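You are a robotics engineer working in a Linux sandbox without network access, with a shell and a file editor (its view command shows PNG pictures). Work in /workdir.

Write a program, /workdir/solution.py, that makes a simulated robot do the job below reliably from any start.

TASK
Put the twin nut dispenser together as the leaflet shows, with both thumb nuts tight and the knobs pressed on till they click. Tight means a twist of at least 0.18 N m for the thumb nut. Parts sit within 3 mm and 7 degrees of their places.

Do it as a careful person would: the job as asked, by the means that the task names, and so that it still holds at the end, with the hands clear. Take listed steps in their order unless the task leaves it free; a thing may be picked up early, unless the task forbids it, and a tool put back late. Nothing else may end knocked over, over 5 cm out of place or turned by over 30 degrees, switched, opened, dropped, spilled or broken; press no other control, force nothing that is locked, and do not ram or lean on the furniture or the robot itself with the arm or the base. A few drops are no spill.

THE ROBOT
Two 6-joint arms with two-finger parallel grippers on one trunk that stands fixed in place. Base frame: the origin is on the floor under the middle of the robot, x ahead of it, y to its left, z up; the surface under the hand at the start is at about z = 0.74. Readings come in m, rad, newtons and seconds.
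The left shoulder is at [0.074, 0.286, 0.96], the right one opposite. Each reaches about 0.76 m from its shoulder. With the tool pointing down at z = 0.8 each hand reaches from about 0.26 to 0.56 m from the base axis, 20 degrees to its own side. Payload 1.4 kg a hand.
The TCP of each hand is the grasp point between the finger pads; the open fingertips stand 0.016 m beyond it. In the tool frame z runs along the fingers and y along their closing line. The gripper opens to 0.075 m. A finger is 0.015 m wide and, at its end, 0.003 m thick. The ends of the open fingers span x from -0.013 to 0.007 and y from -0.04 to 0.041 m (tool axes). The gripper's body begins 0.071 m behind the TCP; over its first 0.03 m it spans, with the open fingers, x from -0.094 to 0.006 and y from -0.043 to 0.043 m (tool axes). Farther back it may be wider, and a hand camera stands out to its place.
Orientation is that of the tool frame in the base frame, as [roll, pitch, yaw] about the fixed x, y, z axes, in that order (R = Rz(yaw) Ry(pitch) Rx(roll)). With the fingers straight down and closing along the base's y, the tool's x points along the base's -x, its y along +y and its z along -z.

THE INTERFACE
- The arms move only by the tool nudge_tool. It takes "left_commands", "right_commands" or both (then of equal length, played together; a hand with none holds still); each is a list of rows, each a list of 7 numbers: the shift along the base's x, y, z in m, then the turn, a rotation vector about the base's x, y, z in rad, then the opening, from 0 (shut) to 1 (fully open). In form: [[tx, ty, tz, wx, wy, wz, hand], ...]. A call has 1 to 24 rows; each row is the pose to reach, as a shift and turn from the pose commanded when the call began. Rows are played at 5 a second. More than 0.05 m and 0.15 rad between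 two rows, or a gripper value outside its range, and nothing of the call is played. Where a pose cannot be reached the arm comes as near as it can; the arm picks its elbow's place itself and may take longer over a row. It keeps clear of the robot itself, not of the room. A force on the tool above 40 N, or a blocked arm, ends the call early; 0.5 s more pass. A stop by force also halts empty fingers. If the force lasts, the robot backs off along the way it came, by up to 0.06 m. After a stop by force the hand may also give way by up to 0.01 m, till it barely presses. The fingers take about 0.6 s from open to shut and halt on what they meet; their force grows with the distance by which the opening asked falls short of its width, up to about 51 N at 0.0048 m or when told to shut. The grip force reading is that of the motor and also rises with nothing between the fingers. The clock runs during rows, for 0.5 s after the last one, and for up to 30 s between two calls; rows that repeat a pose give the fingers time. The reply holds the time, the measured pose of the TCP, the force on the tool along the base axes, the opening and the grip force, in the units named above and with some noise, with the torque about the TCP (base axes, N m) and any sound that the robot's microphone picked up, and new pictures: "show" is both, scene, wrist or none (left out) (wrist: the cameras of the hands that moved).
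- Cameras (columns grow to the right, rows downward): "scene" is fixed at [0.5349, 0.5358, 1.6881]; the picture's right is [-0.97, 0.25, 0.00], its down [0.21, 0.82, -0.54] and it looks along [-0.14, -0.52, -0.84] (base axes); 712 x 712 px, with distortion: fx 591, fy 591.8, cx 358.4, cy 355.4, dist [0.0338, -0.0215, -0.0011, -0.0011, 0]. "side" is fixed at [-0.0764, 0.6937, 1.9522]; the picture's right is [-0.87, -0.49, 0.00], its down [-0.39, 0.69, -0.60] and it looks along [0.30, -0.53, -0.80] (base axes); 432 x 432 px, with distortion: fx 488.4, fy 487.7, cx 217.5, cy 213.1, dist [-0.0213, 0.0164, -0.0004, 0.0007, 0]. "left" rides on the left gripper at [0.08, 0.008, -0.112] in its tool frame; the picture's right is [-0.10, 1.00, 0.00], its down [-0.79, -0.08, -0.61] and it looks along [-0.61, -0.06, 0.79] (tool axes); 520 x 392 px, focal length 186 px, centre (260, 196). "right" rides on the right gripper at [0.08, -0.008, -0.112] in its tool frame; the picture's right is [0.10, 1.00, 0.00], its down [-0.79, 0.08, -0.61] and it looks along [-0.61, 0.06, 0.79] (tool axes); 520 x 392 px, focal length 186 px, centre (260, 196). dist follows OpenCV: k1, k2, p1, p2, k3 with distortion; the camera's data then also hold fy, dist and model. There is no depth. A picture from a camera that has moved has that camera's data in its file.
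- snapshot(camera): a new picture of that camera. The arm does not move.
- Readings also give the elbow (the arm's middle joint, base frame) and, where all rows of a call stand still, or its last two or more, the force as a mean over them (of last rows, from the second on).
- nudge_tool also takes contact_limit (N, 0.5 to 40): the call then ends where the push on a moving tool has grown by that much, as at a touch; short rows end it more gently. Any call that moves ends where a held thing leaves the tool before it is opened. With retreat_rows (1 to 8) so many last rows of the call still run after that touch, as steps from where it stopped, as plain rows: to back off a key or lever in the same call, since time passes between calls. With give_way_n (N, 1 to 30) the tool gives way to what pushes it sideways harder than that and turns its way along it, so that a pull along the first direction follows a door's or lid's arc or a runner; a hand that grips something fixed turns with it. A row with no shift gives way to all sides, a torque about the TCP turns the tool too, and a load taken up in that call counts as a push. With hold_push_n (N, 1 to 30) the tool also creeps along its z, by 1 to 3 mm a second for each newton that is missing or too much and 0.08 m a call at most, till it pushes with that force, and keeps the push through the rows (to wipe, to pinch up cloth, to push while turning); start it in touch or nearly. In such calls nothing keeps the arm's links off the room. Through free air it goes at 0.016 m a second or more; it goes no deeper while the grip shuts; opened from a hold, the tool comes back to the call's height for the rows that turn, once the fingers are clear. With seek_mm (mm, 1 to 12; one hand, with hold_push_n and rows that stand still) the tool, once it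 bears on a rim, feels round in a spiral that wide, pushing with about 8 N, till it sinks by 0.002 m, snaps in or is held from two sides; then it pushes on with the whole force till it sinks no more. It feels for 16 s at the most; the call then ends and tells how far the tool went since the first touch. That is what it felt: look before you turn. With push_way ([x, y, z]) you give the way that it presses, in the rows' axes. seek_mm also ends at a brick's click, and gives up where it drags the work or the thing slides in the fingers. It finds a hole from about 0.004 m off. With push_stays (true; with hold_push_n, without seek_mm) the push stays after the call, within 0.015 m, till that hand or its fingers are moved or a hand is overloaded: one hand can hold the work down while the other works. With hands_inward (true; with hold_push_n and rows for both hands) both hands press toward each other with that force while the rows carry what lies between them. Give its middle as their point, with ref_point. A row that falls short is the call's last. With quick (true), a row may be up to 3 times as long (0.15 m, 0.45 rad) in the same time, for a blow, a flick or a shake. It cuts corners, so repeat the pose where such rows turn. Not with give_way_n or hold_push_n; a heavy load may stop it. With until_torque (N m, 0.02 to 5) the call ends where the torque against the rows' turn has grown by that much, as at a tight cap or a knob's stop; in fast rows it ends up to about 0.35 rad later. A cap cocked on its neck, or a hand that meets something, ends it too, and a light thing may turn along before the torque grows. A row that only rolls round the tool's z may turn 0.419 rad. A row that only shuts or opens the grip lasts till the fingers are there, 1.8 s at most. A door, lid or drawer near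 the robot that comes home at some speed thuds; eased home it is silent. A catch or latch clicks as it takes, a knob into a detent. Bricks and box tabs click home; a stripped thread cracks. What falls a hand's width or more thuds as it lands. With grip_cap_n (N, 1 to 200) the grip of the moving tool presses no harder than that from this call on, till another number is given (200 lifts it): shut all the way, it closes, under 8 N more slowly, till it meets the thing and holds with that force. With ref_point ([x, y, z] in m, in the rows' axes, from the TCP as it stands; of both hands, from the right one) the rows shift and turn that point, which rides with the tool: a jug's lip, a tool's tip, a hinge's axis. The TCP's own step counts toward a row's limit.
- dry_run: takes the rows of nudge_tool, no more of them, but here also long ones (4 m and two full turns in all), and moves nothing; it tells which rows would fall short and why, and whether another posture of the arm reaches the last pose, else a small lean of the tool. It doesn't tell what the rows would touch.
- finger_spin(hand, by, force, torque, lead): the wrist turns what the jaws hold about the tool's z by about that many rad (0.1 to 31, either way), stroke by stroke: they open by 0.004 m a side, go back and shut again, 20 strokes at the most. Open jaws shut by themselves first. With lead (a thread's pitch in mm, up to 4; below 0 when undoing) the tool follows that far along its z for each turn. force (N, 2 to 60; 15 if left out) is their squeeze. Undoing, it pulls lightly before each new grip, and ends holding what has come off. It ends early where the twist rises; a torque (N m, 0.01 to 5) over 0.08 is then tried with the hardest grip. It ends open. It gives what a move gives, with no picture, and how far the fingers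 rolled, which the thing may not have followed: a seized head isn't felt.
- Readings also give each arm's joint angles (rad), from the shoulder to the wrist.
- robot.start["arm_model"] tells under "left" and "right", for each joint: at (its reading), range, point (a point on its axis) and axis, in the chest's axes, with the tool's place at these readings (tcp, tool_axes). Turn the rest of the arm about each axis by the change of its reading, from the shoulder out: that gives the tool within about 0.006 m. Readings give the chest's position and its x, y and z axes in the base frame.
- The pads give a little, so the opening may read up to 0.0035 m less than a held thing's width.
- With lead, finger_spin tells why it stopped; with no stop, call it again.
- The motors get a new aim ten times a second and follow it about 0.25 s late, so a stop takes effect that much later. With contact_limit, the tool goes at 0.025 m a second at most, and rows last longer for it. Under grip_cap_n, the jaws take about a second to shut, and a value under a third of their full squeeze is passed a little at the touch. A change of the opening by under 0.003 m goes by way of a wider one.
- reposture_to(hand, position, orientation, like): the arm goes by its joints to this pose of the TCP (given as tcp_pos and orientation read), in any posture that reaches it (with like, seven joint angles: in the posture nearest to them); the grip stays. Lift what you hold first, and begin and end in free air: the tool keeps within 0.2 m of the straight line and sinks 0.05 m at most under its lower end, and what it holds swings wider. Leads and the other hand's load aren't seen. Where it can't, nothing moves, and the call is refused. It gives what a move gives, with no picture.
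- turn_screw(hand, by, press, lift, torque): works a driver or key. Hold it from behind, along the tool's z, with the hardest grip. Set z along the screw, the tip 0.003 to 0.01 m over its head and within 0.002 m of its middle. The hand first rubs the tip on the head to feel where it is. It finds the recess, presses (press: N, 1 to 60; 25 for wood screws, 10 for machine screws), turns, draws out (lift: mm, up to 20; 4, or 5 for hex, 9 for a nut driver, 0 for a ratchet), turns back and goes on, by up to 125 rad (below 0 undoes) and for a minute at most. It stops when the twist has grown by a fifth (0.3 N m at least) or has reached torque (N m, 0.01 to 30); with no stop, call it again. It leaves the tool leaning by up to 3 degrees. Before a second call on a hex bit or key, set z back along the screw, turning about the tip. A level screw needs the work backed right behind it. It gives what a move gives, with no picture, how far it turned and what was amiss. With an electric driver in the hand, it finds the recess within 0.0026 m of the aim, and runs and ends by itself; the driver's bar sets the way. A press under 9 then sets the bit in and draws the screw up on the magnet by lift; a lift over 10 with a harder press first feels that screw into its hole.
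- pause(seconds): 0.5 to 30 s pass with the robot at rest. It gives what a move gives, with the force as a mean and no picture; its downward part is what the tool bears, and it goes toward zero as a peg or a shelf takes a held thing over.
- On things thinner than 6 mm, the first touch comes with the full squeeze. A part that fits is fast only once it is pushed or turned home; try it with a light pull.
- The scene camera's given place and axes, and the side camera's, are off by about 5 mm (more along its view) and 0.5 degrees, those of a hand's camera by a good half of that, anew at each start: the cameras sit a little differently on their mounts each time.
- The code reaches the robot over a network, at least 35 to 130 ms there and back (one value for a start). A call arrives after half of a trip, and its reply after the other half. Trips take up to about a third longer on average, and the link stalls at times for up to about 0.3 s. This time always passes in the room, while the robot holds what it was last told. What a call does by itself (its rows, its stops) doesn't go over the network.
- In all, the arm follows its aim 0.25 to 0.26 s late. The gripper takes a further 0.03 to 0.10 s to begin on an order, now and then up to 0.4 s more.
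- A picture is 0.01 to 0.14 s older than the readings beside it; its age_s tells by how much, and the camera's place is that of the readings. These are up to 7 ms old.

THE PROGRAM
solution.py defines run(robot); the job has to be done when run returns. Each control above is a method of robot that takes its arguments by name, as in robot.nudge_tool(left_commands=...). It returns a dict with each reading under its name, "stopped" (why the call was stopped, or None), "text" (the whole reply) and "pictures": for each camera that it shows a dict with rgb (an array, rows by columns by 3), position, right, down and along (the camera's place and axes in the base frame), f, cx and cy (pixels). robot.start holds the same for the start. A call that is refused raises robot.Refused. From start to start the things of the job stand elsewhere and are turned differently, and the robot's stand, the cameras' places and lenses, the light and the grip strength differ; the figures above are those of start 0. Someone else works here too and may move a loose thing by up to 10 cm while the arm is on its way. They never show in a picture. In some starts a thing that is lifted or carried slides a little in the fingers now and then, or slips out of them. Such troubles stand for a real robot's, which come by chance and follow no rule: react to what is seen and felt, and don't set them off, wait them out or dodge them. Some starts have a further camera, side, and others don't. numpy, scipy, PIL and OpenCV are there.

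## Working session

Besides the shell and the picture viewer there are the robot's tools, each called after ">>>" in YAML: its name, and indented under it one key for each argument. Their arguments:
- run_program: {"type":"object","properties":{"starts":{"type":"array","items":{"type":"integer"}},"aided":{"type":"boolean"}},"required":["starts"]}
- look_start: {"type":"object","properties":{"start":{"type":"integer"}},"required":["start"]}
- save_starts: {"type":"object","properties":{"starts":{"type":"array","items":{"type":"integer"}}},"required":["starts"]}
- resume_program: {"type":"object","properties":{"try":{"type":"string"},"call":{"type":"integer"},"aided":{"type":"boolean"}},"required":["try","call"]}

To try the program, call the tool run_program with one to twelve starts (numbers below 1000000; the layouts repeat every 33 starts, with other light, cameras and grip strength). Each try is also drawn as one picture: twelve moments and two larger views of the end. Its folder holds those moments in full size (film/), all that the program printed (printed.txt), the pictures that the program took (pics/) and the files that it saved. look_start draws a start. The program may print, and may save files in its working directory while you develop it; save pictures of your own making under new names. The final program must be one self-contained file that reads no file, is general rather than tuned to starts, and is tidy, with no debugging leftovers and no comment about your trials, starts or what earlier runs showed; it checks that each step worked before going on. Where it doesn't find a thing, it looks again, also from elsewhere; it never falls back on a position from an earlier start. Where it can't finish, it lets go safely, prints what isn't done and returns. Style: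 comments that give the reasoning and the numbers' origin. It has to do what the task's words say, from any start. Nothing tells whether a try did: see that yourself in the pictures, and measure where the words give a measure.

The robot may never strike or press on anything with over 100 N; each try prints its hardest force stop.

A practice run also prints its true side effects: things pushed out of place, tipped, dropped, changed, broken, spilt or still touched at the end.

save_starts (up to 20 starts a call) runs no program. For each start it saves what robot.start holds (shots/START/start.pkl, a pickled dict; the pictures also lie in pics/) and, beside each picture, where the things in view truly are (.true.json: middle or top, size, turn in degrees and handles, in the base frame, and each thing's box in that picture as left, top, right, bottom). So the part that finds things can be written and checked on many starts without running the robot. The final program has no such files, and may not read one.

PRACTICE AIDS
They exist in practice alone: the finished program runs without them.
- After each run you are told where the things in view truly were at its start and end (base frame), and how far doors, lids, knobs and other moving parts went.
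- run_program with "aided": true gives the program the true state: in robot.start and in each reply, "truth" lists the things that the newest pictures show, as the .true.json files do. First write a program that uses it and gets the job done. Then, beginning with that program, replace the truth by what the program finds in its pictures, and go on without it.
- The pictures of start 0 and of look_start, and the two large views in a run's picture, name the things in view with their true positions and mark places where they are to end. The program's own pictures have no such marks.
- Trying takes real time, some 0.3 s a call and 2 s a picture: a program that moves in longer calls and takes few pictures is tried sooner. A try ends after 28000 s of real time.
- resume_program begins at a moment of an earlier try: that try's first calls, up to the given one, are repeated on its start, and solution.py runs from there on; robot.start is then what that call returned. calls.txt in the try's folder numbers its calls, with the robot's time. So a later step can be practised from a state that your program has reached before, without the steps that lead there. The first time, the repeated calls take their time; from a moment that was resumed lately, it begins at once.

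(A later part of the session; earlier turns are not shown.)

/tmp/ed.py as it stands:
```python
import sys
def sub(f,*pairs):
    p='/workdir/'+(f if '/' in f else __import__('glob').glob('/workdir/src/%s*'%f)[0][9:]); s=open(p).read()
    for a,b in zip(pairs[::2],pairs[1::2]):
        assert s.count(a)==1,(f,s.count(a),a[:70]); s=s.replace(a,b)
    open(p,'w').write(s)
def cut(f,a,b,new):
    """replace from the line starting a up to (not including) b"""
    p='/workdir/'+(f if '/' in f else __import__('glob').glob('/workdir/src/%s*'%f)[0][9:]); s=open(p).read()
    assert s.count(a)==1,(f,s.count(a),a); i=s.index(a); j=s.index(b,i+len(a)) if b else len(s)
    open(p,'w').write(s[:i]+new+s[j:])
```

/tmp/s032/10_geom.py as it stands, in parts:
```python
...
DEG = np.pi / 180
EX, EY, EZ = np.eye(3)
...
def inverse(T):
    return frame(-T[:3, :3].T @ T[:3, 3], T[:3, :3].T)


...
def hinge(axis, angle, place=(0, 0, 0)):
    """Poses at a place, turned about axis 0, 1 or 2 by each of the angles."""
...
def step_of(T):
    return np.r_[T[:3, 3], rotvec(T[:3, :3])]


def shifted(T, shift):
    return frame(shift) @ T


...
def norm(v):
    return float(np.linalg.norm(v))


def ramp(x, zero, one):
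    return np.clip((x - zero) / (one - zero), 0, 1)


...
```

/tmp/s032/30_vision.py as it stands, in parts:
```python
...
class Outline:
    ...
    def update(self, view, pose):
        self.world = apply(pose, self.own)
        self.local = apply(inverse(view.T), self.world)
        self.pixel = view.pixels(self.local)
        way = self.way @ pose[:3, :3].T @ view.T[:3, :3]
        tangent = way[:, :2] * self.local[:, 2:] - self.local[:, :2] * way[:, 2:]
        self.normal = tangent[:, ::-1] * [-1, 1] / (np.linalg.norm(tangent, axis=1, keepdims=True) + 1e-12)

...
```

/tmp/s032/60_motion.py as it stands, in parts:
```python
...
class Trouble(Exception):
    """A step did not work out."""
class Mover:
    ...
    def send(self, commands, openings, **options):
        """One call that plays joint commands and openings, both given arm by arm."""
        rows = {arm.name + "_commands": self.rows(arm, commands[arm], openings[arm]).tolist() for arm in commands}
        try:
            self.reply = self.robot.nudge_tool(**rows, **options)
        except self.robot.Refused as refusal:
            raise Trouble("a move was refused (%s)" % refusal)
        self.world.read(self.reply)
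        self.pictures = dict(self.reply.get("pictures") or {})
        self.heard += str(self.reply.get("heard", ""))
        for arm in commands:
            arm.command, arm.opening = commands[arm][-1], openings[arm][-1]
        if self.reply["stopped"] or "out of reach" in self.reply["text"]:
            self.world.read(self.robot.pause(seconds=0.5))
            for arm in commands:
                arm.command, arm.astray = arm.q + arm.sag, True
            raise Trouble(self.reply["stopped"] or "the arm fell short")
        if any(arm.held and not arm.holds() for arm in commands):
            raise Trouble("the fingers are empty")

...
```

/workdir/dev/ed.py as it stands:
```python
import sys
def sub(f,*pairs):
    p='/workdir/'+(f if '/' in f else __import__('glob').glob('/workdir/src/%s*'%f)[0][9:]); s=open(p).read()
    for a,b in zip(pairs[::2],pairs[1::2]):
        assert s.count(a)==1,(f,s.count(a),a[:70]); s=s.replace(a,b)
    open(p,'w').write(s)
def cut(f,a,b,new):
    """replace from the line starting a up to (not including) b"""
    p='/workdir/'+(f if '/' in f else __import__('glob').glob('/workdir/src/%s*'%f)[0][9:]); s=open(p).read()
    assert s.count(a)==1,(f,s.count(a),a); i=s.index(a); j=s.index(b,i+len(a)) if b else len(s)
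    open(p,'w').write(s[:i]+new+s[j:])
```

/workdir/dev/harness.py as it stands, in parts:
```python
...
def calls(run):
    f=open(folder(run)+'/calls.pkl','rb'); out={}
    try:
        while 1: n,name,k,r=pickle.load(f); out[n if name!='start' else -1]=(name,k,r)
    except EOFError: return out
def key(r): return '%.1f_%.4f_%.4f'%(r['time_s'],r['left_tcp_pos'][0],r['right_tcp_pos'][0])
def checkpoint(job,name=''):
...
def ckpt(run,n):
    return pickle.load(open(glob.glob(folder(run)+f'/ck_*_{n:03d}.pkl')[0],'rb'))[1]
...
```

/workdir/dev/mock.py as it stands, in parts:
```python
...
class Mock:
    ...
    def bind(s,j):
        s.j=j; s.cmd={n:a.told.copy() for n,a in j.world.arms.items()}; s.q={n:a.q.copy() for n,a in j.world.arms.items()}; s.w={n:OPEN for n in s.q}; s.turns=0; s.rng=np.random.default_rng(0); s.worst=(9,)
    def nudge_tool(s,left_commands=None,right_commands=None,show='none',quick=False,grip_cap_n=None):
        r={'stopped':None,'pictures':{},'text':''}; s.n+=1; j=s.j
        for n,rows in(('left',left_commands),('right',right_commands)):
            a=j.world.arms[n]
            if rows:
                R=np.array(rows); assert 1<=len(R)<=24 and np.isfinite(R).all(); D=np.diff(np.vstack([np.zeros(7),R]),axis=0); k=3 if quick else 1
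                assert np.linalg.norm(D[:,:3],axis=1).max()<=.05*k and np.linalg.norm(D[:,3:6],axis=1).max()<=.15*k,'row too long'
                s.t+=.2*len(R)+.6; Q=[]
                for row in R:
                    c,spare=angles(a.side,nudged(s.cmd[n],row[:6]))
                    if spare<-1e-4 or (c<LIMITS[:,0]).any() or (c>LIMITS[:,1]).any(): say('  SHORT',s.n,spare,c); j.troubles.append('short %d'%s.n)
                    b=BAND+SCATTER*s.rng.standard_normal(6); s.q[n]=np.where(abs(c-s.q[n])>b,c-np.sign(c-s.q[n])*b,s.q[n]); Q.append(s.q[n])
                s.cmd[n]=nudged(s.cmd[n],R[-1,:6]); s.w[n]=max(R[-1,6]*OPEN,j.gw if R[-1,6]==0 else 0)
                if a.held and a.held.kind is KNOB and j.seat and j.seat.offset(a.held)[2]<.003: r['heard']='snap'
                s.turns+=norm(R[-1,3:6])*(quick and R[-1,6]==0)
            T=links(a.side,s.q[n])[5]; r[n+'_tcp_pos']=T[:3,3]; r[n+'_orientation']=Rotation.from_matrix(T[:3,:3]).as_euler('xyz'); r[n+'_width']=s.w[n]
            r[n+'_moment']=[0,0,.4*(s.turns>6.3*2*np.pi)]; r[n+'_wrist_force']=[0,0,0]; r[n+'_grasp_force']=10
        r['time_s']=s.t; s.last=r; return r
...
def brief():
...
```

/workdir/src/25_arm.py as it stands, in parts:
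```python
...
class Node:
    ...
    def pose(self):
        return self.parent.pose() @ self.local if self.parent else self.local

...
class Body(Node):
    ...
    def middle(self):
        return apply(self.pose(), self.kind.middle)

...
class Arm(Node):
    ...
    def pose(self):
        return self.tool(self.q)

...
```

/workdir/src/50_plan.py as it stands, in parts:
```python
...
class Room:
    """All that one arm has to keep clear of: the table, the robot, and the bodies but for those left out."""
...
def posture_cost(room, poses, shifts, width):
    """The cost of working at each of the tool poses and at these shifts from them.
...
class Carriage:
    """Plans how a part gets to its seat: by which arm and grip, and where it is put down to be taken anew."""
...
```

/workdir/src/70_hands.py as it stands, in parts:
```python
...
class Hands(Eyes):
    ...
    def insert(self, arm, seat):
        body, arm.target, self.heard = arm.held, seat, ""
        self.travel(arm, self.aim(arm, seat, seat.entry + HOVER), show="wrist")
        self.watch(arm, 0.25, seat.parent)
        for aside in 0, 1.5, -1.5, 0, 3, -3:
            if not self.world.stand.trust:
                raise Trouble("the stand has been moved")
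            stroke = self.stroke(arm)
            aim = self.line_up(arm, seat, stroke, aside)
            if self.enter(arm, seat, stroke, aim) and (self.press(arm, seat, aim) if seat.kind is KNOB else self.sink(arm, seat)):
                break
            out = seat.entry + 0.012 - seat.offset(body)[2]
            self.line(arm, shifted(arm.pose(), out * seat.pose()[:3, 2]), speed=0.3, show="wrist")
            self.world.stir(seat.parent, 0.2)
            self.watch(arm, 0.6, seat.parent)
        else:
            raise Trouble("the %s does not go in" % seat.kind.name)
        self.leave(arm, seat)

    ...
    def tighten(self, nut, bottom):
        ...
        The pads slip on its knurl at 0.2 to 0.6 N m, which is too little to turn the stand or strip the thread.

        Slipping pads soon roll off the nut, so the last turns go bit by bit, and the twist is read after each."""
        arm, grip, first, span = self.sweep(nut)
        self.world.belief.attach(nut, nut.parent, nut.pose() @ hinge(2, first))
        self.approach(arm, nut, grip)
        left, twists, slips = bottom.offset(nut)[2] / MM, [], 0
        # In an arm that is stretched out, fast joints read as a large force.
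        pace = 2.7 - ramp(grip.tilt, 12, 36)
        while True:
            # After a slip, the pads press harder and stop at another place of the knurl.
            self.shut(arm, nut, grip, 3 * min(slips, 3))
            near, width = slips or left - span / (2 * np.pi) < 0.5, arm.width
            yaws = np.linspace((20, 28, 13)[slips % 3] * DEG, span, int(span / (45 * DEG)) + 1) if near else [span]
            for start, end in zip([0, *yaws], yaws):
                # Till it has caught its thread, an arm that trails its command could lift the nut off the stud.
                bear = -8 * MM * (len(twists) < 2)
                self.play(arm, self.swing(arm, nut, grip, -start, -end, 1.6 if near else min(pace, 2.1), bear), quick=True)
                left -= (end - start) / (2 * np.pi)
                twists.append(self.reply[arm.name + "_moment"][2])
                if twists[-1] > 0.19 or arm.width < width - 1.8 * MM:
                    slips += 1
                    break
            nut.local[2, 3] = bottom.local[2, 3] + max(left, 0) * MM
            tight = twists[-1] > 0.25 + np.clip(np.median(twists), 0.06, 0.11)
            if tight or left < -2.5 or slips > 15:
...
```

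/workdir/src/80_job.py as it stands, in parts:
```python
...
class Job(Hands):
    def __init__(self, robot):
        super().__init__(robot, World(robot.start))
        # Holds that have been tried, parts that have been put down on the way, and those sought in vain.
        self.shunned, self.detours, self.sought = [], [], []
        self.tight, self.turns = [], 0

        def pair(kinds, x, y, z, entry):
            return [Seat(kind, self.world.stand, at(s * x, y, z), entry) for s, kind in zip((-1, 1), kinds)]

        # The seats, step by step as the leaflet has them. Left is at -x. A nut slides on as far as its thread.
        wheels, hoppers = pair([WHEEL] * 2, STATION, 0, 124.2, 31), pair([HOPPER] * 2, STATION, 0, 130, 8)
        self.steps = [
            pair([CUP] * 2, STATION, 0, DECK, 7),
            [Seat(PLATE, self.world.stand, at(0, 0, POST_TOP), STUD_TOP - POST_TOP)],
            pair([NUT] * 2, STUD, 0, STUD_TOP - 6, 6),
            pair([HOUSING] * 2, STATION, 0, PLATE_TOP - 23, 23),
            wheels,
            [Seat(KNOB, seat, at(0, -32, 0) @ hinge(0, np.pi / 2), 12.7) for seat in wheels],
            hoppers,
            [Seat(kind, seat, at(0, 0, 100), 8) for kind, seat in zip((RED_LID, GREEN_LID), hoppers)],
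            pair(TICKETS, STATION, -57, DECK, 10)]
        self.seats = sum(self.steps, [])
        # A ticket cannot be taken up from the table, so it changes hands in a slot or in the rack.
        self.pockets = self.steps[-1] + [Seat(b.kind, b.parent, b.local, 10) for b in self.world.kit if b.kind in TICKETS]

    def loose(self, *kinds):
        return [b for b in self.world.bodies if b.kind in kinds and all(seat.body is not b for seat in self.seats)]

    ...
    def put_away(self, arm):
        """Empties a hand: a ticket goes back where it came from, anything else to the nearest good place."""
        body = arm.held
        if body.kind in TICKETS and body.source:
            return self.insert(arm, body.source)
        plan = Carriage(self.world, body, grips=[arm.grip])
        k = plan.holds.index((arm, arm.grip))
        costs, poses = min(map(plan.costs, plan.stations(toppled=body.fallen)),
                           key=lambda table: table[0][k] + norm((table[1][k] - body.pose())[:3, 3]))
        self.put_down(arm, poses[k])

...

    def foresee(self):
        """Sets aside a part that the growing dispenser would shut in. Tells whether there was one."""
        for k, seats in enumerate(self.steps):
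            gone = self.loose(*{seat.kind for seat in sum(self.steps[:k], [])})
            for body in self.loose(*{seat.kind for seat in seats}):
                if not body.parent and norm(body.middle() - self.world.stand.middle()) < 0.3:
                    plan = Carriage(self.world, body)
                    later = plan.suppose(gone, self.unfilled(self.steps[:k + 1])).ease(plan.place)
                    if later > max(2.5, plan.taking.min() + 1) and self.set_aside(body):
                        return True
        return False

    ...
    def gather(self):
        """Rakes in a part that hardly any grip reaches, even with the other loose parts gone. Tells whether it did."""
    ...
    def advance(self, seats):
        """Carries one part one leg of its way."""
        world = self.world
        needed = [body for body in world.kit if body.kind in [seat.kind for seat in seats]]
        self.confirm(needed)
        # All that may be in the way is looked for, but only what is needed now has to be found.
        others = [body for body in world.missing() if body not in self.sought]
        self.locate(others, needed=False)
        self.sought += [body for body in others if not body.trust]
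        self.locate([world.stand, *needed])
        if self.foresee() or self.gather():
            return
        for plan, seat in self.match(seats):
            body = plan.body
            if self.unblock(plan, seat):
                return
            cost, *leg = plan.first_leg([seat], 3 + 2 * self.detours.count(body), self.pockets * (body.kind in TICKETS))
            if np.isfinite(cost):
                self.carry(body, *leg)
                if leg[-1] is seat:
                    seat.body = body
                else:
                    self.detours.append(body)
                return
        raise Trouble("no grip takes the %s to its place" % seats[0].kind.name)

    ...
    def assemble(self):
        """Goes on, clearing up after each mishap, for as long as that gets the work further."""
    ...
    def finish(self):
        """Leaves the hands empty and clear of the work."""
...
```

View /workdir/v/a.png

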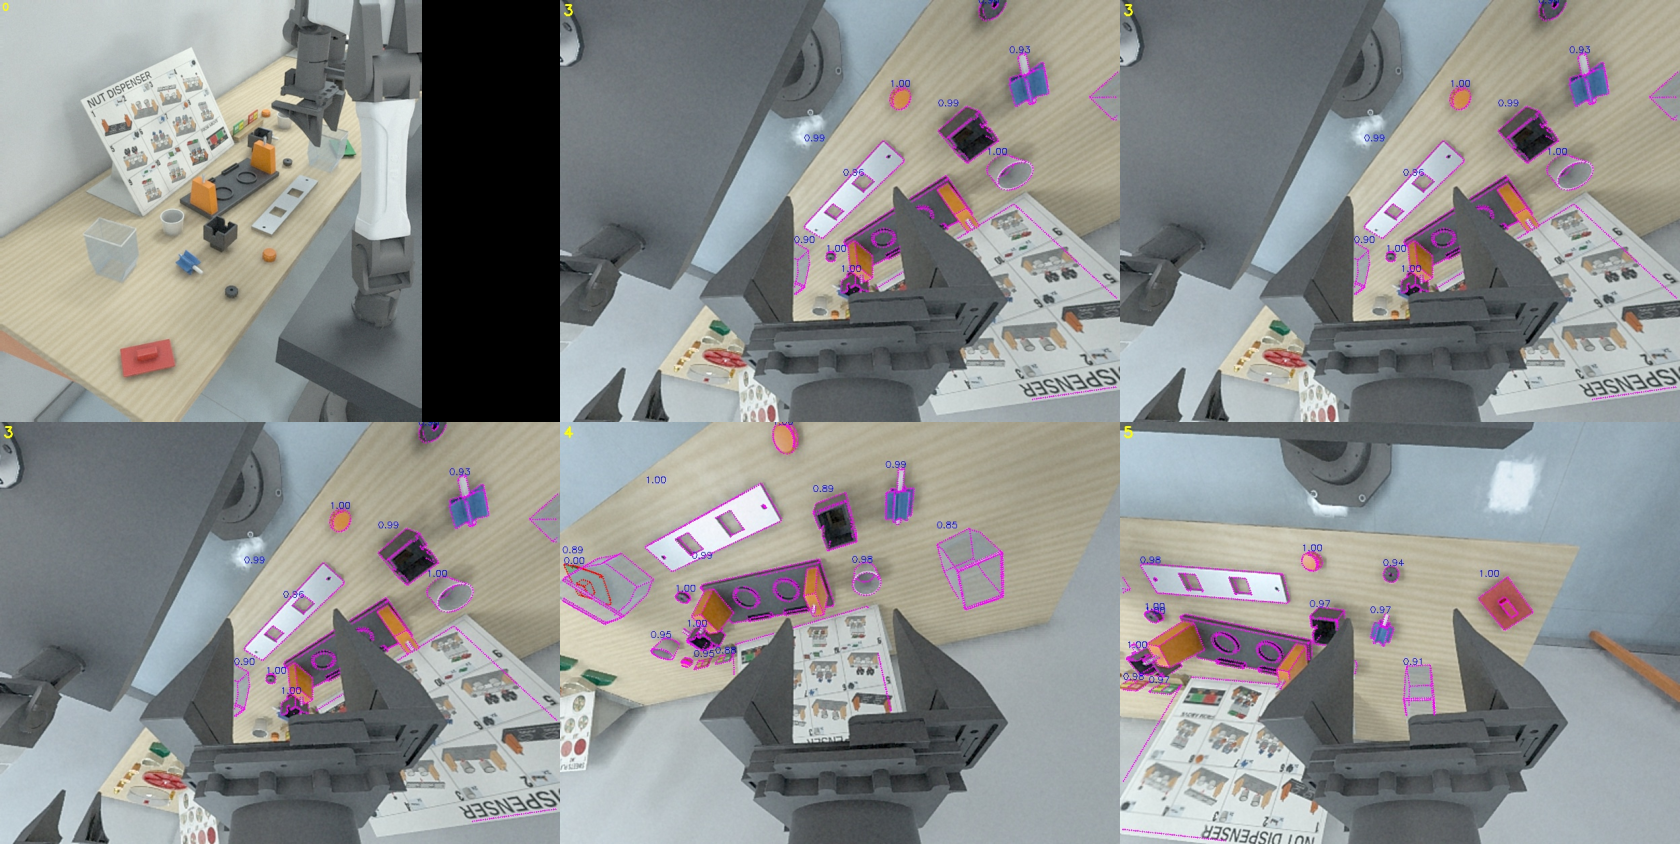

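```bash
cd /workdir/dev; cat > t_g.py <<'E'
from ex import *
C=calls('043_322')
np.set_printoptions(suppress=True,linewidth=200)
for n in list(range(485,501))+[508,509,510,511,518]:
    nm,k,r=C[n]
    if nm!='nudge_tool': continue
    c=np.array(k['right_commands'])
    print(n,len(c),(c[-1,:6]*1000).round(1),(np.array(r['right_tcp_pos'])*1000).round(1),(np.array(r['right_joint angles'] if 'right_joint angles' in r else r['right_joint_angles'])*1000).round()[[0,1,3,4,5,6]],np.round(r['right_wrist_force']),r['text'][:60].replace('\n',' '))
E
python3 t_g.py 2>&1 | cut -c1-230; sed -n 1,175p ../src/60_motion.py
```

```text
485 2 [ -1.9  -1.3 -14.8 -10.9   8.3  -0.9] [365.8  32.4 825.1] [ 967.  480. 2056.  -47. 2138.  805.] [-1. -1.  0.] time_s: 1047.0 left_tcp_pos: [0.2197, 0.4234, 1.0543] left_o
486 1 [ -6.   -7.7 -11.6  -3.9  45.6  -0.8] [364.6  30.1 821.3] [ 962.  482. 2065.  -51. 2129.  815.] [-0.  0.  1.] time_s: 1047.8 left_tcp_pos: [0.2196, 0.4234, 1.0542] left_o
487 1 [  4.1   5.1  12.9  34.5 -22.3  16.7] [363.5  30.4 820.1] [ 960.  482. 2070.  -58. 2117.  815.] [ 1.  1. -0.] time_s: 1048.6 left_tcp_pos: [0.2196, 0.4234, 1.0542] left_o
489 1 [  1.9  -3.5  -0.  -20.1 -14.8   3.2] [363.   29.2 818.2] [ 958.  480. 2084.  -79. 2114.  801.] [ 0.  2. -0.] time_s: 1050.1 left_tcp_pos: [0.2195, 0.4234, 1.0542] left_o
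490 1 [  1.3   2.5  11.1  37.1 -15.1  -5.1] [363.7  28.9 823.1] [ 958.  464. 2094.  -86. 2114.  803.] [ 2.  2. -0.] time_s: 1050.9 left_tcp_pos: [0.2195, 0.4234, 1.0542] left_o
491 1 [ -6.   -4.7 -23.8 -30.1  38.5   8.5] [363.   28.8 820.4] [ 956.  469. 2101. -101. 2108.  803.] [-2.  0.  2.] time_s: 1051.7 left_tcp_pos: [0.2195, 0.4234, 1.0541] left_o
492 1 [  3.6   0.6  10.7  18.9 -25.1  -8. ] [363.4  28.3 819.2] [ 955.  471. 2108. -113. 2108.  803.] [ 1.  1. -0.] time_s: 1052.5 left_tcp_pos: [0.2194, 0.4234, 1.0541] left_o
493 1 [-1.6  0.8 -2.2 -6.5  6.1 25.7] [364.2  27.6 818.6] [ 951.  471. 2114. -126. 2103.  791.] [0. 2. 0.] time_s: 1053.3 left_tcp_pos: [0.2194, 0.4234, 1.0541] left_o
494 1 [ -0.2   0.6  10.   41.    2.4 -24.4] [363.8  27.9 820.3] [ 949.  463. 2119. -129. 2096.  801.] [ 1.  2. -2.] time_s: 1054.2 left_tcp_pos: [0.2194, 0.4234, 1.0541] left_o
495 4 [ -4.9 -12.8 -30.5 -77.3  32.2  -0.1] [364.4  24.8 816.5] [ 946.  469. 2129. -143. 2101.  801.] [-2.  0.  6.] time_s: 1055.7 left_tcp_pos: [0.2191, 0.4234, 1.0544] left_o
496 10 [  3.    4.1   2.9  49.6   6.8 -19.4] [366.1  24.3 816.7] [ 941.  468. 2136. -157. 2096.  808.] [-3. -3.  4.] time_s: 1058.3 left_tcp_pos: [0.219, 0.4234, 1.0543] left_or
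497 10 [-11.7   1.3   8.3  -4.7  14.   33.4] [362.7  24.6 817.4] [ 946.  461. 2143. -155. 2096.  806.] [2. 1. 2.] time_s: 1060.9 left_tcp_pos: [0.2189, 0.4234, 1.0543] left_o
498 10 [  0.5 -18.5  -4.5 -72.5  -6.8 -15.2] [362.4  20.8 816.7] [ 942.  457. 2147. -145. 2096.  799.] [2. 3. 2.] time_s: 1063.5 left_tcp_pos: [0.2188, 0.4233, 1.0542] left_o
499 10 [ 16.2   5.8  -5.5  35.6 -32.8 -43.8] [358.8   3.8 797.7] [ 929.  487. 2161. -120. 2103.  803.] [-2. -2.  2.] time_s: 1066.1 left_tcp_pos: [0.2187, 0.4233, 1.0542] left_o
500 6 [ -5.9  18.2  -4.9 -43.9   5.   27.2] [357.6  25.3 796.6] [ 969.  539. 2072.  -68. 2131.  817.] [-1. -2.  2.] time_s: 1067.9 left_tcp_pos: [0.2187, 0.4233, 1.0541] left_o
508 1 [ -1.8   1.5  -1.7 -23.4   8.7  33.5] [362.8  30.6 819.8] [1042.  520. 2260. -518. 2340.  740.] [ 1.  0. -1.] time_s: 1078.9 left_tcp_pos: [0.2184, 0.4232, 1.054] left_or
509 4 [ -2.3  -8.2 -19.3 -33.8  15.  -20.8] [362.8  29.4 815. ] [1040.  534. 2260. -529. 2340.  738.] [-1.  0.  4.] time_s: 1080.3 left_tcp_pos: [0.2184, 0.4232, 1.054] left_or
510 10 [ 2.6  2.   1.5 27.7 12.5 -3.4] [365.2  27.4 814.7] [1031.  534. 2265. -538. 2334.  733.] [-3. -2.  4.] time_s: 1082.9 left_tcp_pos: [0.2183, 0.4232, 1.0539] left_o
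511 10 [-12.5  -1.6   3.8 -26.   14.8  39.3] [357.7  22.8 808.3] [1038.  529. 2283. -518. 2327.  733.] [ 1.  0. -1.] time_s: 1085.5 left_tcp_pos: [0.2183, 0.4232, 1.0539] left_o
518 4 [  1.6  -3.4  -1.2  20.5 -21.4 -18.7] [362.4  22.6 812.4] [ 1121.   754.  2353. -1194.  2592.   435.] [-0.  1.  5.] time_s: 1098.7 left_tcp_pos: [0.218, 0.4231, 1.0538] left_or


# ------------------------------------------------------------------ moving

# Commands stay inside the joints' ranges, and short of the straight elbow.
COMMANDS = np.maximum(LIMITS[:, 0] + 0.004, (-9, -9, 0.28, -9, -9, -9)), LIMITS[:, 1] - 0.004
# The joints' turn (rad) in one row at the usual speed.
PACE = np.array([0.1, 0.1, 0.13, 0.16, 0.16, 0.16])
# The most that a joint is taken to sag (rad): should the hand be blocked instead, that pushes with about 10 N.
SAG = np.array([0.06, 0.07, 0.07, 0.15, 0.15, 0.15])
SUBSETS = [np.flatnonzero([k >> j & 1 for j in range(6)]) for k in range(1, 64)]


def row_lengths(arm, q, shift, turn):
    """The tool's steps between readings q, in rows that may shift and turn by so much."""
    tools = links(arm.side, q)[5]
    shifts = np.linalg.norm(np.diff(tools[:, :3, 3], axis=0), axis=1)
    turns = Rotation.from_matrix(tools[1:, :3, :3] @ tools[:-1, :3, :3].transpose(0, 2, 1)).magnitude()
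    return np.maximum(shifts / shift, turns / turn)


class Trouble(Exception):
    """A step did not work out."""


class Mover:
    """Moves the arms through readings, and keeps the world's picture up to date."""

    def __init__(self, robot, world):
        self.robot, self.world = robot, world
        self.reply, self.pictures, self.heard = robot.start, dict(robot.start["pictures"]), ""

    def send(self, commands, openings, **options):
        """One call that plays joint commands and openings, both given arm by arm."""
        rows = {arm.name + "_commands": self.rows(arm, commands[arm], openings[arm]).tolist() for arm in commands}
        try:
            self.reply = self.robot.nudge_tool(**rows, **options)
        except self.robot.Refused as refusal:
            raise Trouble("a move was refused (%s)" % refusal)
        self.world.read(self.reply)
        self.pictures = dict(self.reply.get("pictures") or {})
        self.heard += str(self.reply.get("heard", ""))
        for arm in commands:
            arm.command, arm.opening = commands[arm][-1], openings[arm][-1]
        if self.reply["stopped"] or "out of reach" in self.reply["text"]:
            self.world.read(self.robot.pause(seconds=0.5))
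            for arm in commands:
                arm.command, arm.astray, arm.balked = arm.q + arm.sag, True, (*arm.balked, arm.q)
            raise Trouble(self.reply["stopped"] or "the arm fell short")
        if any(arm.held and not arm.holds() for arm in commands):
            raise Trouble("the fingers are empty")

    @staticmethod
    def rows(arm, commands, openings):
        tools = links(arm.side, np.vstack([arm.command, *commands]))[5]
        steps = np.array([difference(T, tools[0]) for T in tools])
        for before, step in zip(steps, steps[1:]):
            # Past half a turn, the rotation vector has to grow on instead of flipping over.
            if before[3:] @ step[3:] < -4:
                step[3:] *= 1 - 2 * np.pi / norm(step[3:])
        return np.c_[steps[1:], np.clip(np.asarray(openings) / OPEN, 0, 1)]

    def play(self, arm, commands, openings=None, show="none", **options):
        """Plays joint commands, in as many calls as they need."""
        scale = 3 if options.get("quick") else 1
        openings = np.broadcast_to(arm.opening if openings is None else openings, len(commands))
        commands = np.vstack([arm.command, *np.clip(commands, *COMMANDS)])
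        parts = np.ceil(row_lengths(arm, commands, 0.048 * scale, 0.146 * scale) + 1e-9).astype(int)
        commands = np.vstack([np.linspace(a, b, n + 1)[1:] for a, b, n in zip(commands, commands[1:], parts)])
        openings = np.repeat(openings, parts)
        while len(commands):
            # Rotation vectors lie the farther apart the longer they are.
            turns = self.rows(arm, commands[:24], openings[:24])[:, 3:6]
            long = np.linalg.norm(np.diff(turns, axis=0), axis=1) > 0.149 * scale
            count = long.argmax() + 1 if long.any() else len(turns)
            if 8 < count < len(commands) < count + 3:
                count -= 3
            self.send({arm: commands[:count]}, {arm: openings[:count]}, show=show if count == len(commands) else "none", **options)
            commands, openings = commands[count:], openings[count:]

    @staticmethod
    def paced(arm, stations, speed):
        """Readings row by row along straight lines between the stations; speed is a share of the most allowed."""
        fine = np.vstack([between(a, b, 0.02) for a, b in zip(stations, stations[1:])])
        steps = np.maximum(row_lengths(arm, fine, 0.036, 0.105), (abs(np.diff(fine, axis=0)) / PACE).max(1))
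        time = np.r_[0, np.cumsum(steps / speed + 1e-9)]
        # The first and the last row are the shorter, to ease the arm in and out.
        count = int(np.ceil(time[-1] + (time[-1] > 1.5)))
        weights = np.ones(count)
        weights[[0, -1]] = 0.5 if count > 2 else 1
        ticks = np.cumsum(weights) / weights.sum() * time[-1]
        return np.array([np.interp(ticks, time, joint) for joint in fine.T]).T

    @staticmethod
    def led(arm, path):
        """Commands for a path of readings: each joint's leads by its friction, in the way that it has to go."""
        commands, place, ways = [], arm.q.copy(), np.zeros(6)
        for q in path:
            moving = abs(q - place) > 1.5e-3
            ways, place = np.where(moving, np.sign(q - place), ways), np.where(moving, q, place)
            commands.append(place + ways * arm.band + arm.sag + arm.load)
        return np.array(commands)

    @staticmethod
    def learn(arm, ways):
        """A joint that came to rest in free air, going one way, shows its sag plus or minus its friction."""
        for j in np.flatnonzero(ways):
            h = np.array([1, ways[j]])
            miss = np.clip(arm.command[j] - arm.q[j] - arm.sag[j] - ways[j] * arm.band[j], -2 * BAND[j], 2 * BAND[j])
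            # A miss of twice the friction cannot be put down to that: the sag has changed with the posture.
            P = arm.doubt[j] + np.diag([0.12 if abs(miss) < 2 * BAND[j] else 0.5, 0.08]) ** 2 * BAND[j] ** 2
            gain = P @ h / (h @ P @ h + SCATTER[j] ** 2)
            arm.sag[j] = np.clip(arm.sag[j] + gain[0] * miss, -SAG[j], SAG[j])
            arm.band[j] = np.clip(arm.band[j] + gain[1] * miss, 0.5 * BAND[j], 1.8 * BAND[j])
            arm.doubt[j] = P - np.outer(gain, h @ P)

    def follow(self, arm, stations, speed=1.0, free=True, **options):
        path = np.vstack([arm.q, self.paced(arm, [arm.q, *stations], speed)])
        commands = self.led(arm, path[1:])
        # A picture is a little older than the readings, so the arm has to be at rest before it.
        self.play(arm, np.vstack([commands, commands[-1]]) if "show" in options else commands, **options)
        last = path[-1] - path[-2]
        self.learn(arm, free * np.sign(last) * (abs(last) > 1.5e-3))

    def regain(self, arm):
        """Finds the commanded pose again: swung to and fro, the joints trail it by as much one way as the other."""
        middle, lags = np.clip(arm.command, LIMITS[:, 0] + 0.12, LIMITS[:, 1] - 0.12), []
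        for way in 1, -1, 1, -1, 1:
            self.play(arm, middle + way * np.outer((0, 0.02, 0.035), (1, -1, 1, -1, 1, 1)))
            lags.append(arm.command - arm.q)
        arm.command, arm.sag, arm.astray = arm.command - np.mean(lags[1:], 0), np.zeros(6), False

    def line(self, arm, *goals, speed=0.4, **options):
        """Takes the tool straight through true poses."""
        poses = [nudged(a, difference(b, a) * t) for a, b in zip([arm.pose(), *goals], goals) for t in np.linspace(0.2, 1, 5)]
        self.follow(arm, np.clip(arm.solve(np.array(poses))[0], *COMMANDS), speed, **options)

    def steer(self, arm, goal, held, slack, stroke=None, gap=0.0, tries=4):
        """Takes a pose that rides on the tool (held) to within slack of a goal; tells how far from it that was.

        A joint that moves stops a little off its aim, so only those joints move that mend more than they spoil.
        With a stroke (joint turns), it is the end of that stroke that counts, and the pose waits a gap above it."""
        first = None
        for _ in range(tries):
            pose = arm.pose() @ held
            J, M = arm.steering(pose), np.eye(6)
            if stroke is not None:
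                M[:, 2] = -(J @ stroke) / (J @ stroke)[2]
                M[2, 2] = 1
            miss = M @ step_of(inverse(goal) @ pose) - (0, 0, gap, 0, 0, 0)
            first = norm(miss[:3]) if first is None else first
            miss, J = miss / slack, M @ J / slack[:, None]
            best, change = miss @ miss - 0.5, np.zeros(6)
            for joints in SUBSETS:
                A = J[:, joints]
                turn = np.linalg.solve(A.T @ A + np.eye(len(joints)) * 60, -A.T @ miss)
                cost = np.sum((miss + A @ turn) ** 2) + np.sum((A * SCATTER[joints]) ** 2) + 60 * turn @ turn
                if cost < best:
                    best, change = cost, turn @ np.eye(6)[joints]
            if miss @ miss < 1.5 or abs(change).max() < 1.5e-3:
                break
            self.follow(arm, [arm.q + change], 0.3)
        return first

    def travel(self, arm, goal, opening=None, **options):
        """Takes the tool to a true pose, round all that stands in the way."""
        load = (arm.held.kind, arm.held.local) if arm.held else None
        stations, lack = route(Room(self.world, arm), arm.q, arm.solve(goal)[0], max(arm.width, opening or 0), load)
        if lack > 0.018:
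            raise Trouble("no free way for the %s arm" % arm.name)
        # A slower arm cuts its corners less.
        self.follow(arm, stations, 1 - 0.6 * ramp(lack, 0.003, 0.012), openings=opening, **options)

    def withdraw(self, arm, distance=0.045, **options):
        """Takes the open fingers away from what they held, along the clearest line."""
```

```bash
cd /workdir/dev; python3 - <<'E'
from ed import *
sub('70','''    @staticmethod
    def stroke(arm):''','''    def awry(self, arm, seat):
        """Whether the held part has swung so far between the pads that the hand has no room at this seat."""
        cost = posture_cost(Room(self.world, arm, other_arm=False), self.aim(arm, seat, 0)[None], [0 * EZ], arm.width)
        return norm(step_of(arm.held.local @ arm.grip.T)[3:]) > 12 * DEG and np.isinf(cost[0])

    @staticmethod
    def stroke(arm):''',
'''                raise Trouble("the stand has been moved")
''','''                raise Trouble("the stand has been moved")
            if self.awry(arm, seat):
                raise Trouble("the %s has swung round in the fingers" % seat.kind.name)
''')
sub('80','''        if body.kind in TICKETS and body.source:
            return self.insert(arm, body.source)
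''','''        if body.kind in TICKETS:
            if body.source and not self.awry(arm, body.source):
                return self.insert(arm, body.source)
            # It is laid flat, as if it had been taken up from there.
            body.fallen = True
            arm.grip = min(RESCUES[body.kind], key=lambda grip: norm(step_of(body.local @ grip.T)[3:]))
''','''    def foresee(self):''','''    def doubt_leaflet(self, body):
        """The leaflet's place along the table is known to 30 mm only. It is taken to stand where it shuts no part in."""
        leaflet = self.world.of(LEAFLET)[0]
        seen, away = leaflet.local, np.sign((leaflet.middle() - body.middle())[1]) * EY
        for shift in 0, 0.01, 0.02, 0.03:
            leaflet.local = shifted(seen, shift * away)
            if Carriage(self.world, body).taking.min() < 4:
                return
        leaflet.local = seen

    def foresee(self):''','''        if self.foresee() or self.gather():''','''        for body in self.loose(*{seat.kind for seat in seats}):
            self.doubt_leaflet(body)
        if self.foresee() or self.gather():''',
'''        # A ticket cannot be taken up from the table, so''','''        # A ticket does not stand on the table, so''')
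E
grep -n "^EX\|EY" ../src/10_geom.py | head -3; for r in 265 319; do grep -n -B4 -A8 "STOP" ../runs/043_start$r/log.txt | cut -c1-190; done; cat mock.py | head -80
```

```text
8:EX, EY, EZ = np.eye(3)
84-    161 look nut 1.00 off [-0.4 0.1 0.2 0.3 -0.2 -0.1] e-t [-0.3 -0.1 0.2] tilt 0
85-== screw call 161 t 383.8 cpu 39
86-  sweep left 48 105.0
87-    162 look nut 1.00  e-t [-0.3 -0.3 0.1] tilt 0
88:  STOP 194 stopped in row 4 (left hand): the force on the tool passed its limit at 40 N (the readings are from after the stop); the commanded pose is now the measured one
89-  TROUBLE 195 stopped in row 4 (left hand): the force on the tool passed its limit at 40 N (the readings are from after the stop); the commanded pose is now the measured one
90-    twists 0.06 | 0.06 | 0.06 | 0.05 | 0.08 | 0.08 | 0.05 | 0.09 | 0.08
91-    201 regain
92-== screw call 201 t 477.5 cpu 40
93-  sweep left 42 90.0
94-    202 look nut 0.97  e-t [-1.3 -0.5 0.5] tilt 0
95-    279 look stand 0.94  e-t(abs) [-3.5 -0.8 1.6]
96-    twists 0.08 | 0.07 | 0.07 | 0.08 | 0.06 | 0.07 | 0.08 | 0.06 | 0.09 | 0.07 | 0.10 | 0.09 | 0.05 0.07 0.08 | 0.07 0.07 0.12 | 0.24 | 0.25 | 0.47
95-    183 look nut 0.99 off [-0.2 0.1 0.3 0.8 -0.1 0.2] e-t [0.2 -0.4 0.2] tilt 0
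96-== screw call 183 t 387.0 cpu 40
97-  sweep left 42 105.0
98-    184 look nut 0.98  e-t [-0.1 -0.6 0.1] tilt 0
99:  STOP 217 stopped in row 4 (left hand): the force on the tool passed its limit at 40 N (the readings are from after the stop); the commanded pose is now the measured one
100-  TROUBLE 218 stopped in row 4 (left hand): the force on the tool passed its limit at 40 N (the readings are from after the stop); the commanded pose is now the measured one
101-    twists 0.06 | 0.11 | 0.09 | 0.12 | 0.09 | 0.06 | 0.11 | 0.06 | 0.09 | 0.05
102-    224 regain
103-== screw call 224 t 487.9 cpu 41
104-  sweep left 54 105.0
105-    225 look nut 1.00  e-t [-0.1 -0.7 0.4] tilt 0
106-    281 look stand -1.00  e-t(abs) [0.5 -1.7 1.8]
107-    twists 0.08 | 0.06 | 0.09 | 0.09 | 0.09 | 0.09 | 0.05 | 0.10 | 0.07 | 0.10 0.07 0.07 | 0.09 0.08 0.22 | 0.31 | 0.50
from ex import *
from t_plan import setup
class Refused(Exception): pass
class Mock:
    Refused=Refused
    def __init__(s,st):
        s.start=load(st); s.n=0; s.t=0; s.truth={}; s.last=s.start; s.nl=0
    def bind(s,j):
        s.j=j; s.cmd={n:a.told.copy() for n,a in j.world.arms.items()}; s.q={n:a.q.copy() for n,a in j.world.arms.items()}; s.w={n:OPEN for n in s.q}; s.turns=0; s.rng=np.random.default_rng(0); s.worst=(9,)
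    def nudge_tool(s,left_commands=None,right_commands=None,show='none',quick=False,grip_cap_n=None):
        r={'stopped':None,'pictures':{},'text':''}; s.n+=1; j=s.j
        for n,rows in(('left',left_commands),('right',right_commands)):
            a=j.world.arms[n]
            if rows:
                R=np.array(rows); assert 1<=len(R)<=24 and np.isfinite(R).all(); D=np.diff(np.vstack([np.zeros(7),R]),axis=0); k=3 if quick else 1
                assert np.linalg.norm(D[:,:3],axis=1).max()<=.05*k and np.linalg.norm(D[:,3:6],axis=1).max()<=.15*k,'row too long'
                s.t+=.2*len(R)+.6; Q=[]
                for row in R:
                    c,spare=angles(a.side,nudged(s.cmd[n],row[:6]))
                    if spare<-1e-4 or (c<LIMITS[:,0]).any() or (c>LIMITS[:,1]).any(): say('  SHORT',s.n,spare,c); j.troubles.append('short %d'%s.n)
                    b=BAND+SCATTER*s.rng.standard_normal(6); s.q[n]=np.where(abs(c-s.q[n])>b,c-np.sign(c-s.q[n])*b,s.q[n]); Q.append(s.q[n])
                s.cmd[n]=nudged(s.cmd[n],R[-1,:6]); s.w[n]=max(R[-1,6]*OPEN,j.gw if R[-1,6]==0 else 0)
                if a.held and a.held.kind is KNOB and j.seat and j.seat.offset(a.held)[2]<.003: r['heard']='snap'
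                s.turns+=norm(R[-1,3:6])*(quick and R[-1,6]==0)
            T=links(a.side,s.q[n])[5]; r[n+'_tcp_pos']=T[:3,3]; r[n+'_orientation']=Rotation.from_matrix(T[:3,:3]).as_euler('xyz'); r[n+'_width']=s.w[n]
            r[n+'_moment']=[0,0,.4*(s.turns>6.3*2*np.pi)]; r[n+'_wrist_force']=[0,0,0]; r[n+'_grasp_force']=10
        r['time_s']=s.t; s.last=r; return r
class M(X):
    gw=0
    def look(s,camera,*w,**k): s.view=None; return {}
    def survey(s):
        if s.resumed: return
        [s.world.view(n,s.robot.start['pictures'][n]) for n in s.world.arms]; s.both([polar(arm,*PARK) for arm in s.world.arms.values()])
    def locate(s,b,needed=True):
        for x in b:
            if x.middle()[2]>.5 and not x.parent: x.trust=1
    def shut(s,arm,body,grip,*a): s.gw=grip.width; super().shut(arm,body,grip,*a)
    def sink(s,arm,seat): super().sink(arm,seat); return True
    def sweep(s,nut): r=super().sweep(nut); s.span=r[3]; return r
    def advance(s,seats):
        for x in seats:
            for b in s.world.of(x.kind):
                if b not in s.world.bodies and b.middle()[2]<.5 and not x.body: b.parent,b.local=x.parent,x.local; x.body=b; return
        s.guard(Job.advance,s,seats)
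    def face_front(s): s.guard(Job.face_front,s)
    def screw(s,seat): s.twists=[]; s.robot.turns=0; s.guard(Job.screw,s,seat)
def brief():
    import re; out=[]
    for l in open('log.txt'):
        m=re.match(r'  pick (.*) (left|right) tilt (-?\d+)',l)
        if m: out.append(m[1].split()[-1][:3]+'.'+m[2][0]+m[3])
        elif 'put down' in l: out[-1]+='>'
        elif 'twirl' in l: out.append('T('+' '.join(l.split()[1:7])+')')
        elif 'set aside' in l: out.append('A')
        elif 'raked' in l: out.append('RAKE'+l.split()[1][0])
        elif ' draw' in l: out.append('D'+l[6:-1].replace(' ',','))
    return ' '.join(out)
World.review=lambda *a:False
def perturb(j,seed):
    """Someone moves one loose part by up to 10 cm, onto a free place of the table."""
    rng=np.random.default_rng(seed); w=j.world; B=[b for b in j.lying()]
    while 1:
        b=B[rng.integers(len(B))]; a=rng.uniform(0,6.28); T=shifted(b.pose(),rng.uniform(.05,.1)*np.array([np.cos(a),np.sin(a),0]))
        F=footprint(b.kind,T); O=KDTree(np.vstack([footprint(x.kind,x.pose()) for x in w.bodies if x is not b]))
        if O.query(F)[0].min()>.015 and F[:,0].min()>w.table[0]+.01: b.local=T; return '%s>%s'%(b.kind.name,f(T[:2,3],3))
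if __name__=='__main__':
  for a in sys.argv[1:]:
    d='/tmp/m'+a.replace(':','_'); os.makedirs(d,exist_ok=True); os.chdir(d); open('log.txt','w'); note=''
    if ':' in a:
        run,n=a.split(':'); r=Mock(0); j=M(r); vars(j).update(ckpt(run,int(n))); j.resumed=True
        for x in j.world.arms.values(): x.command=x.q.copy(); x.sag*=0; x.band=BAND.copy(); x.squeeze=10
    else:
        st=int(a.split('+')[0]); j0=setup(st); r=Mock(st); j=M(r); vars(j).update({k:v for k,v in vars(j0).items() if k!='robot'})
        if '+' in a: note=perturb(j,int(a.split('+')[1])*100+st)
    r.bind(j); j.troubles=[]; t0=time.time()
    try: j.assemble(); j.finish(); msg='DONE'
    except Trouble as t: msg='FAILED '+str(t)
    print(a,msg,sum(s.body is not None for s in j.seats),'t %.0f calls %d cpu %.0f'%(r.t,r.n,time.time()-t0),note,sorted(set(j.troubles))[:5],brief(),flush=True)
```

```bash
cd /workdir/dev; python3 - <<'E'
from ed import *
sub('70','pace = 2.7 - ramp(grip.tilt, 12, 36)','pace = 2.7 - 1.3 * ramp(grip.tilt, 12, 42)',
 "1.6 if near else min(pace, 2.1), bear)","min(pace, 1.6 if near else 2.1), bear)")
E
cat > t_sw.py <<'E'
import mock, sys, runpy
from mock import *
class M2(M):
    n=0
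    def enter(s,arm,seat,stroke,aim):
        if s.n<2:
            s.n+=1; b=arm.held; b.local=PINCH@hinge(1,SG*16*DEG)@inverse(PINCH)@b.local; return False
        return super().enter(arm,seat,stroke,aim)
for SG in (1,-1):
    d='/tmp/msw'; os.makedirs(d,exist_ok=True); os.chdir(d); open('log.txt','w')
    r=Mock(0); j=M2(r); vars(j).update(ckpt('043_322',475)); j.resumed=True
    for x in j.world.arms.values(): x.command=x.q.copy(); x.sag*=0; x.band=BAND.copy(); x.squeeze=10
    r.bind(j); j.troubles=[]
    try: j.assemble(); j.finish(); msg='DONE'
    except Trouble as t: msg='FAILED '+str(t)
    print(msg,j.troubles,brief(),j.world.of(LEAFLET)[0].pose()[:2,3])
E
python3 t_sw.py 2>&1 | tail -20 | cut -c1-400; (python3 mock.py 18 0 1 2 3 4 5 6 7 8 9 10 11 12 13 14 > /tmp/ma.txt 2>&1 &) ; (python3 mock.py 15 16 17 19 20 21 22 23 24 25 26 27 28 29 30 31 32 > /tmp/mb.txt 2>&1 &)
```

```text
    self.confirm(needed)
    ~~~~~~~~~~~~^^^^^^^^
  File "/workdir/src/65_eyes.py", line 85, in confirm
    self.inspect(body.middle(), 0.55)
    ~~~~~~~~~~~~^^^^^^^^^^^^^^^^^^^^^
  File "/workdir/dev/ex.py", line 69, in inspect
    def inspect(s,p,least): say('  inspect',f(p,3),least); super().inspect(p,least)
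                                                           ~~~~~~~~~~~~~~~^^^^^^^^^
  File "/workdir/src/65_eyes.py", line 63, in inspect
    self.world.discover(self.view, least)
    ~~~~~~~~~~~~~~~~~~~^^^^^^^^^^^^^^^^^^
  File "/workdir/src/40_world.py", line 249, in discover
    self.vote(view, body)
    ~~~~~~~~~^^^^^^^^^^^^
  File "/workdir/src/40_world.py", line 230, in vote
    search = Search(view, (-9, 9, -9, 9), [b.shape() for b in self.bodies if b.root().trust > self.SURE])
  File "/workdir/src/35_search.py", line 50, in __init__
    self.looks = np.zeros((YELLOW + 1, *view.size[::-1]), np.float16)
                                        ^^^^^^^^^
AttributeError: 'NoneType' object has no attribute 'size'
```

```bash
cd /workdir/dev; sed -i 's/^    def locate(s,b,needed=True):/    def confirm(s,b): pass\n    def locate(s,b,needed=True):/' mock.py; python3 t_sw.py 2>&1 | tail -20 | cut -c1-400; cat ../src/65_eyes.py; sed -n 175,200p ../src/60_motion.py
```

```text
DONE ['14 the green ticket has swung round in the fingers'] tic.r48> tic.r-30 tic.r48 [ 0.626 -0.006]
FAILED no grip takes the green ticket to its place ['11 the green ticket has swung round in the fingers', '16 the green ticket has swung round in the fingers', '38 no grip takes the green ticket to its place', '38 no grip takes the green ticket to its place', '38 no grip takes the green ticket to its place', '38 no grip takes the green ticket to its place', '38 no grip takes the green ticket to it


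# ------------------------------------------------------------------ looking

def polar(arm, azimuth, radius, height, tilt):
    """A tool pose in front of an arm's foot; the azimuth (degrees) counts away from the other arm."""
    return (frame(arm.foot * (1, 1, 0)) @ hinge(2, -arm.side * azimuth * DEG) @ frame((radius, 0, height))
            @ hinge(1, -tilt * DEG) @ DOWN)


# From these poses the hands' cameras cover the table, and pass 0.1 m above the tallest part.
SURVEY = [(-45, 0.30, 1.0, 0), (-15, 0.36, 1.02, 12), (10, 0.24, 0.98, -5), (30, 0.36, 1.02, 12), (60, 0.30, 1.0, 0)]
PARK = 35, 0.2, 1.05, 10


class Eyes(Mover):
    def look(self, camera, *watched, fingers=False):
        """Takes in the last reply's picture from this camera, or else a new one."""
        picture = self.pictures.pop(camera, None) or self.robot.snapshot(camera=camera)["pictures"][camera]
        self.view, seen = self.world.absorb(camera, picture, watched, fingers)
        return seen

    def park(self, *arms):
        for arm in arms:
            if norm(arm.pose()[:3, 3] - polar(arm, *PARK)[:3, 3]) > 0.05:
                self.travel(arm, polar(arm, *PARK))

    def use(self, arm):
        """Gets the other arm out of the way."""
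        self.park(*[other for other in self.world.arms.values() if other is not arm])

    def fixed_cameras(self):
        return [camera for camera in ("scene", "side") if camera in self.robot.start["pictures"]]

    def overview(self, least):
        """Searches the pictures of the fixed cameras."""
        for camera in self.fixed_cameras():
            self.look(camera)
            self.world.discover(self.view, least)

    def tour(self, least, done=lambda: False):
        """Searches the table with both hands' cameras."""
        arms = self.world.arms
        for poses in zip(SURVEY, SURVEY[::-1]):
            if not done():
                self.both([polar(arm, *pose) for arm, pose in zip(arms.values(), poses)], show="wrist")
                for name in arms:
                    self.look(name, fingers=True)
                    self.world.discover(self.view, least)

    def inspect(self, point, least):
        """Searches round a point of the table from close by."""
        arm = min(self.world.arms.values(), key=lambda a: norm((point - a.foot)[:2]))
        x, y, _ = point - arm.foot
        self.use(arm)
        # The camera looks 37 degrees ahead of the fingers.
        pose = polar(arm, np.clip(-arm.side * np.arctan2(y, x) / DEG, -80, 80), np.clip(np.hypot(x, y) - 0.12, 0.2, 0.44), 0.94, 0)
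        room = Room(self.world, arm)
        for rise in 0, 0.05, 0.1:
            if room.clearance(arm.solve(shifted(pose, rise * EZ)[None])[0], OPEN)[0] > 0.03:
                self.travel(arm, shifted(pose, rise * EZ), OPEN, show="wrist")
                self.look(arm.name)
                self.world.discover(self.view, least)
                break

    def survey(self):
        """The first look round: it finds the kit, and shows how the arms and cameras differ from their readings."""
        world = self.world
        self.overview(0.55)
        for name in world.arms:
            self.look(name, fingers=True)
        self.both([polar(arm, *PARK) for arm in world.arms.values()], show="scene")
        self.overview(0.55)
        self.tour(0.55)
        self.locate([world.stand])
        # Only small features tell the stand's front from its back.
        self.inspect(world.stand.middle(), 0.55)
        world.review(self.view, world.stand)
        self.confirm(world.kit)

    def confirm(self, bodies):
        """Has a close look at those of the bodies that the pictures have not borne out well."""
        for body in bodies:
            if 0 < body.trust < World.SURE and not body.parent and body.kind not in SCENERY:
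                self.inspect(body.middle(), 0.55)
                # One that is still in doubt is sought anew, and this place counts for less.
                if body.trust and not self.world.review(self.view, body) and body.trust < 0.7:
                    if credit(body.middle(), body.refuted) == 1 and not body.fallen and body.kind is not STAND:
                        self.world.refute(body)

    def locate(self, bodies, needed=True):
        """Looks until these bodies are found: where they were last, from the fixed cameras, then all over."""
        world = self.world

        def lost():
            return [body.root() for body in bodies if not body.root().trust]

        sought = lost()
        for least in 0.55, 0.42, 0.3:
            for body in lost():
                if body in lost() and body.middle()[2] > TABLE / 2:
                    body.fallen |= least < 0.5
                    self.inspect(body.middle(), least)
            if lost():
                self.park(*world.arms.values())
                self.overview(least)
                self.tour(least, lambda: not lost())
            if not lost():
                self.confirm(sought)
                sought = lost()
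        if needed and lost():
            raise Trouble("cannot find the " + lost()[0].kind.name)
        """Takes the open fingers away from what they held, along the clearest line."""
        T, room = arm.pose(), Room(self.world, arm)
        ways = [way / norm(way) for way in (EZ, EZ - T[:3, 2], -T[:3, 2], 0.01 * EZ - T[:3, 2] * (1, 1, 0))]

        def worth(way):
            q, spare = arm.solve(np.array([shifted(T, t * distance * way) for t in (0.2, 0.4, 0.7, 1)]))
            return np.minimum(room.clearance(q, arm.width), 0.01).sum() - 0.02 * min(strain(q, spare).max() / 4, 1)

        self.line(arm, shifted(T, distance * max(ways, key=worth)), speed=0.5, **options)

    def both(self, goals, **options):
        """Takes the two empty hands straight to their goals, high over the table."""
        ends = {arm: angles(arm.side, goal)[0] for arm, goal in zip(self.world.arms.values(), goals)}
        count = max(len(self.paced(arm, [arm.q, q], 1)) for arm, q in ends.items())
        commands = {arm: self.led(arm, np.linspace(arm.q, q, count + 1)[1:]) for arm, q in ends.items()}
        for rows in np.array_split(np.arange(count), 1 + count // 22):
            self.send({arm: commands[arm][rows] for arm in ends}, {arm: [OPEN] * len(rows) for arm in ends},
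                      **(options if rows[-1] == count - 1 else {"show": "none"}))

    def fingers(self, arm, opening, **options):
        self.play(arm, [arm.command], opening, **options)
```

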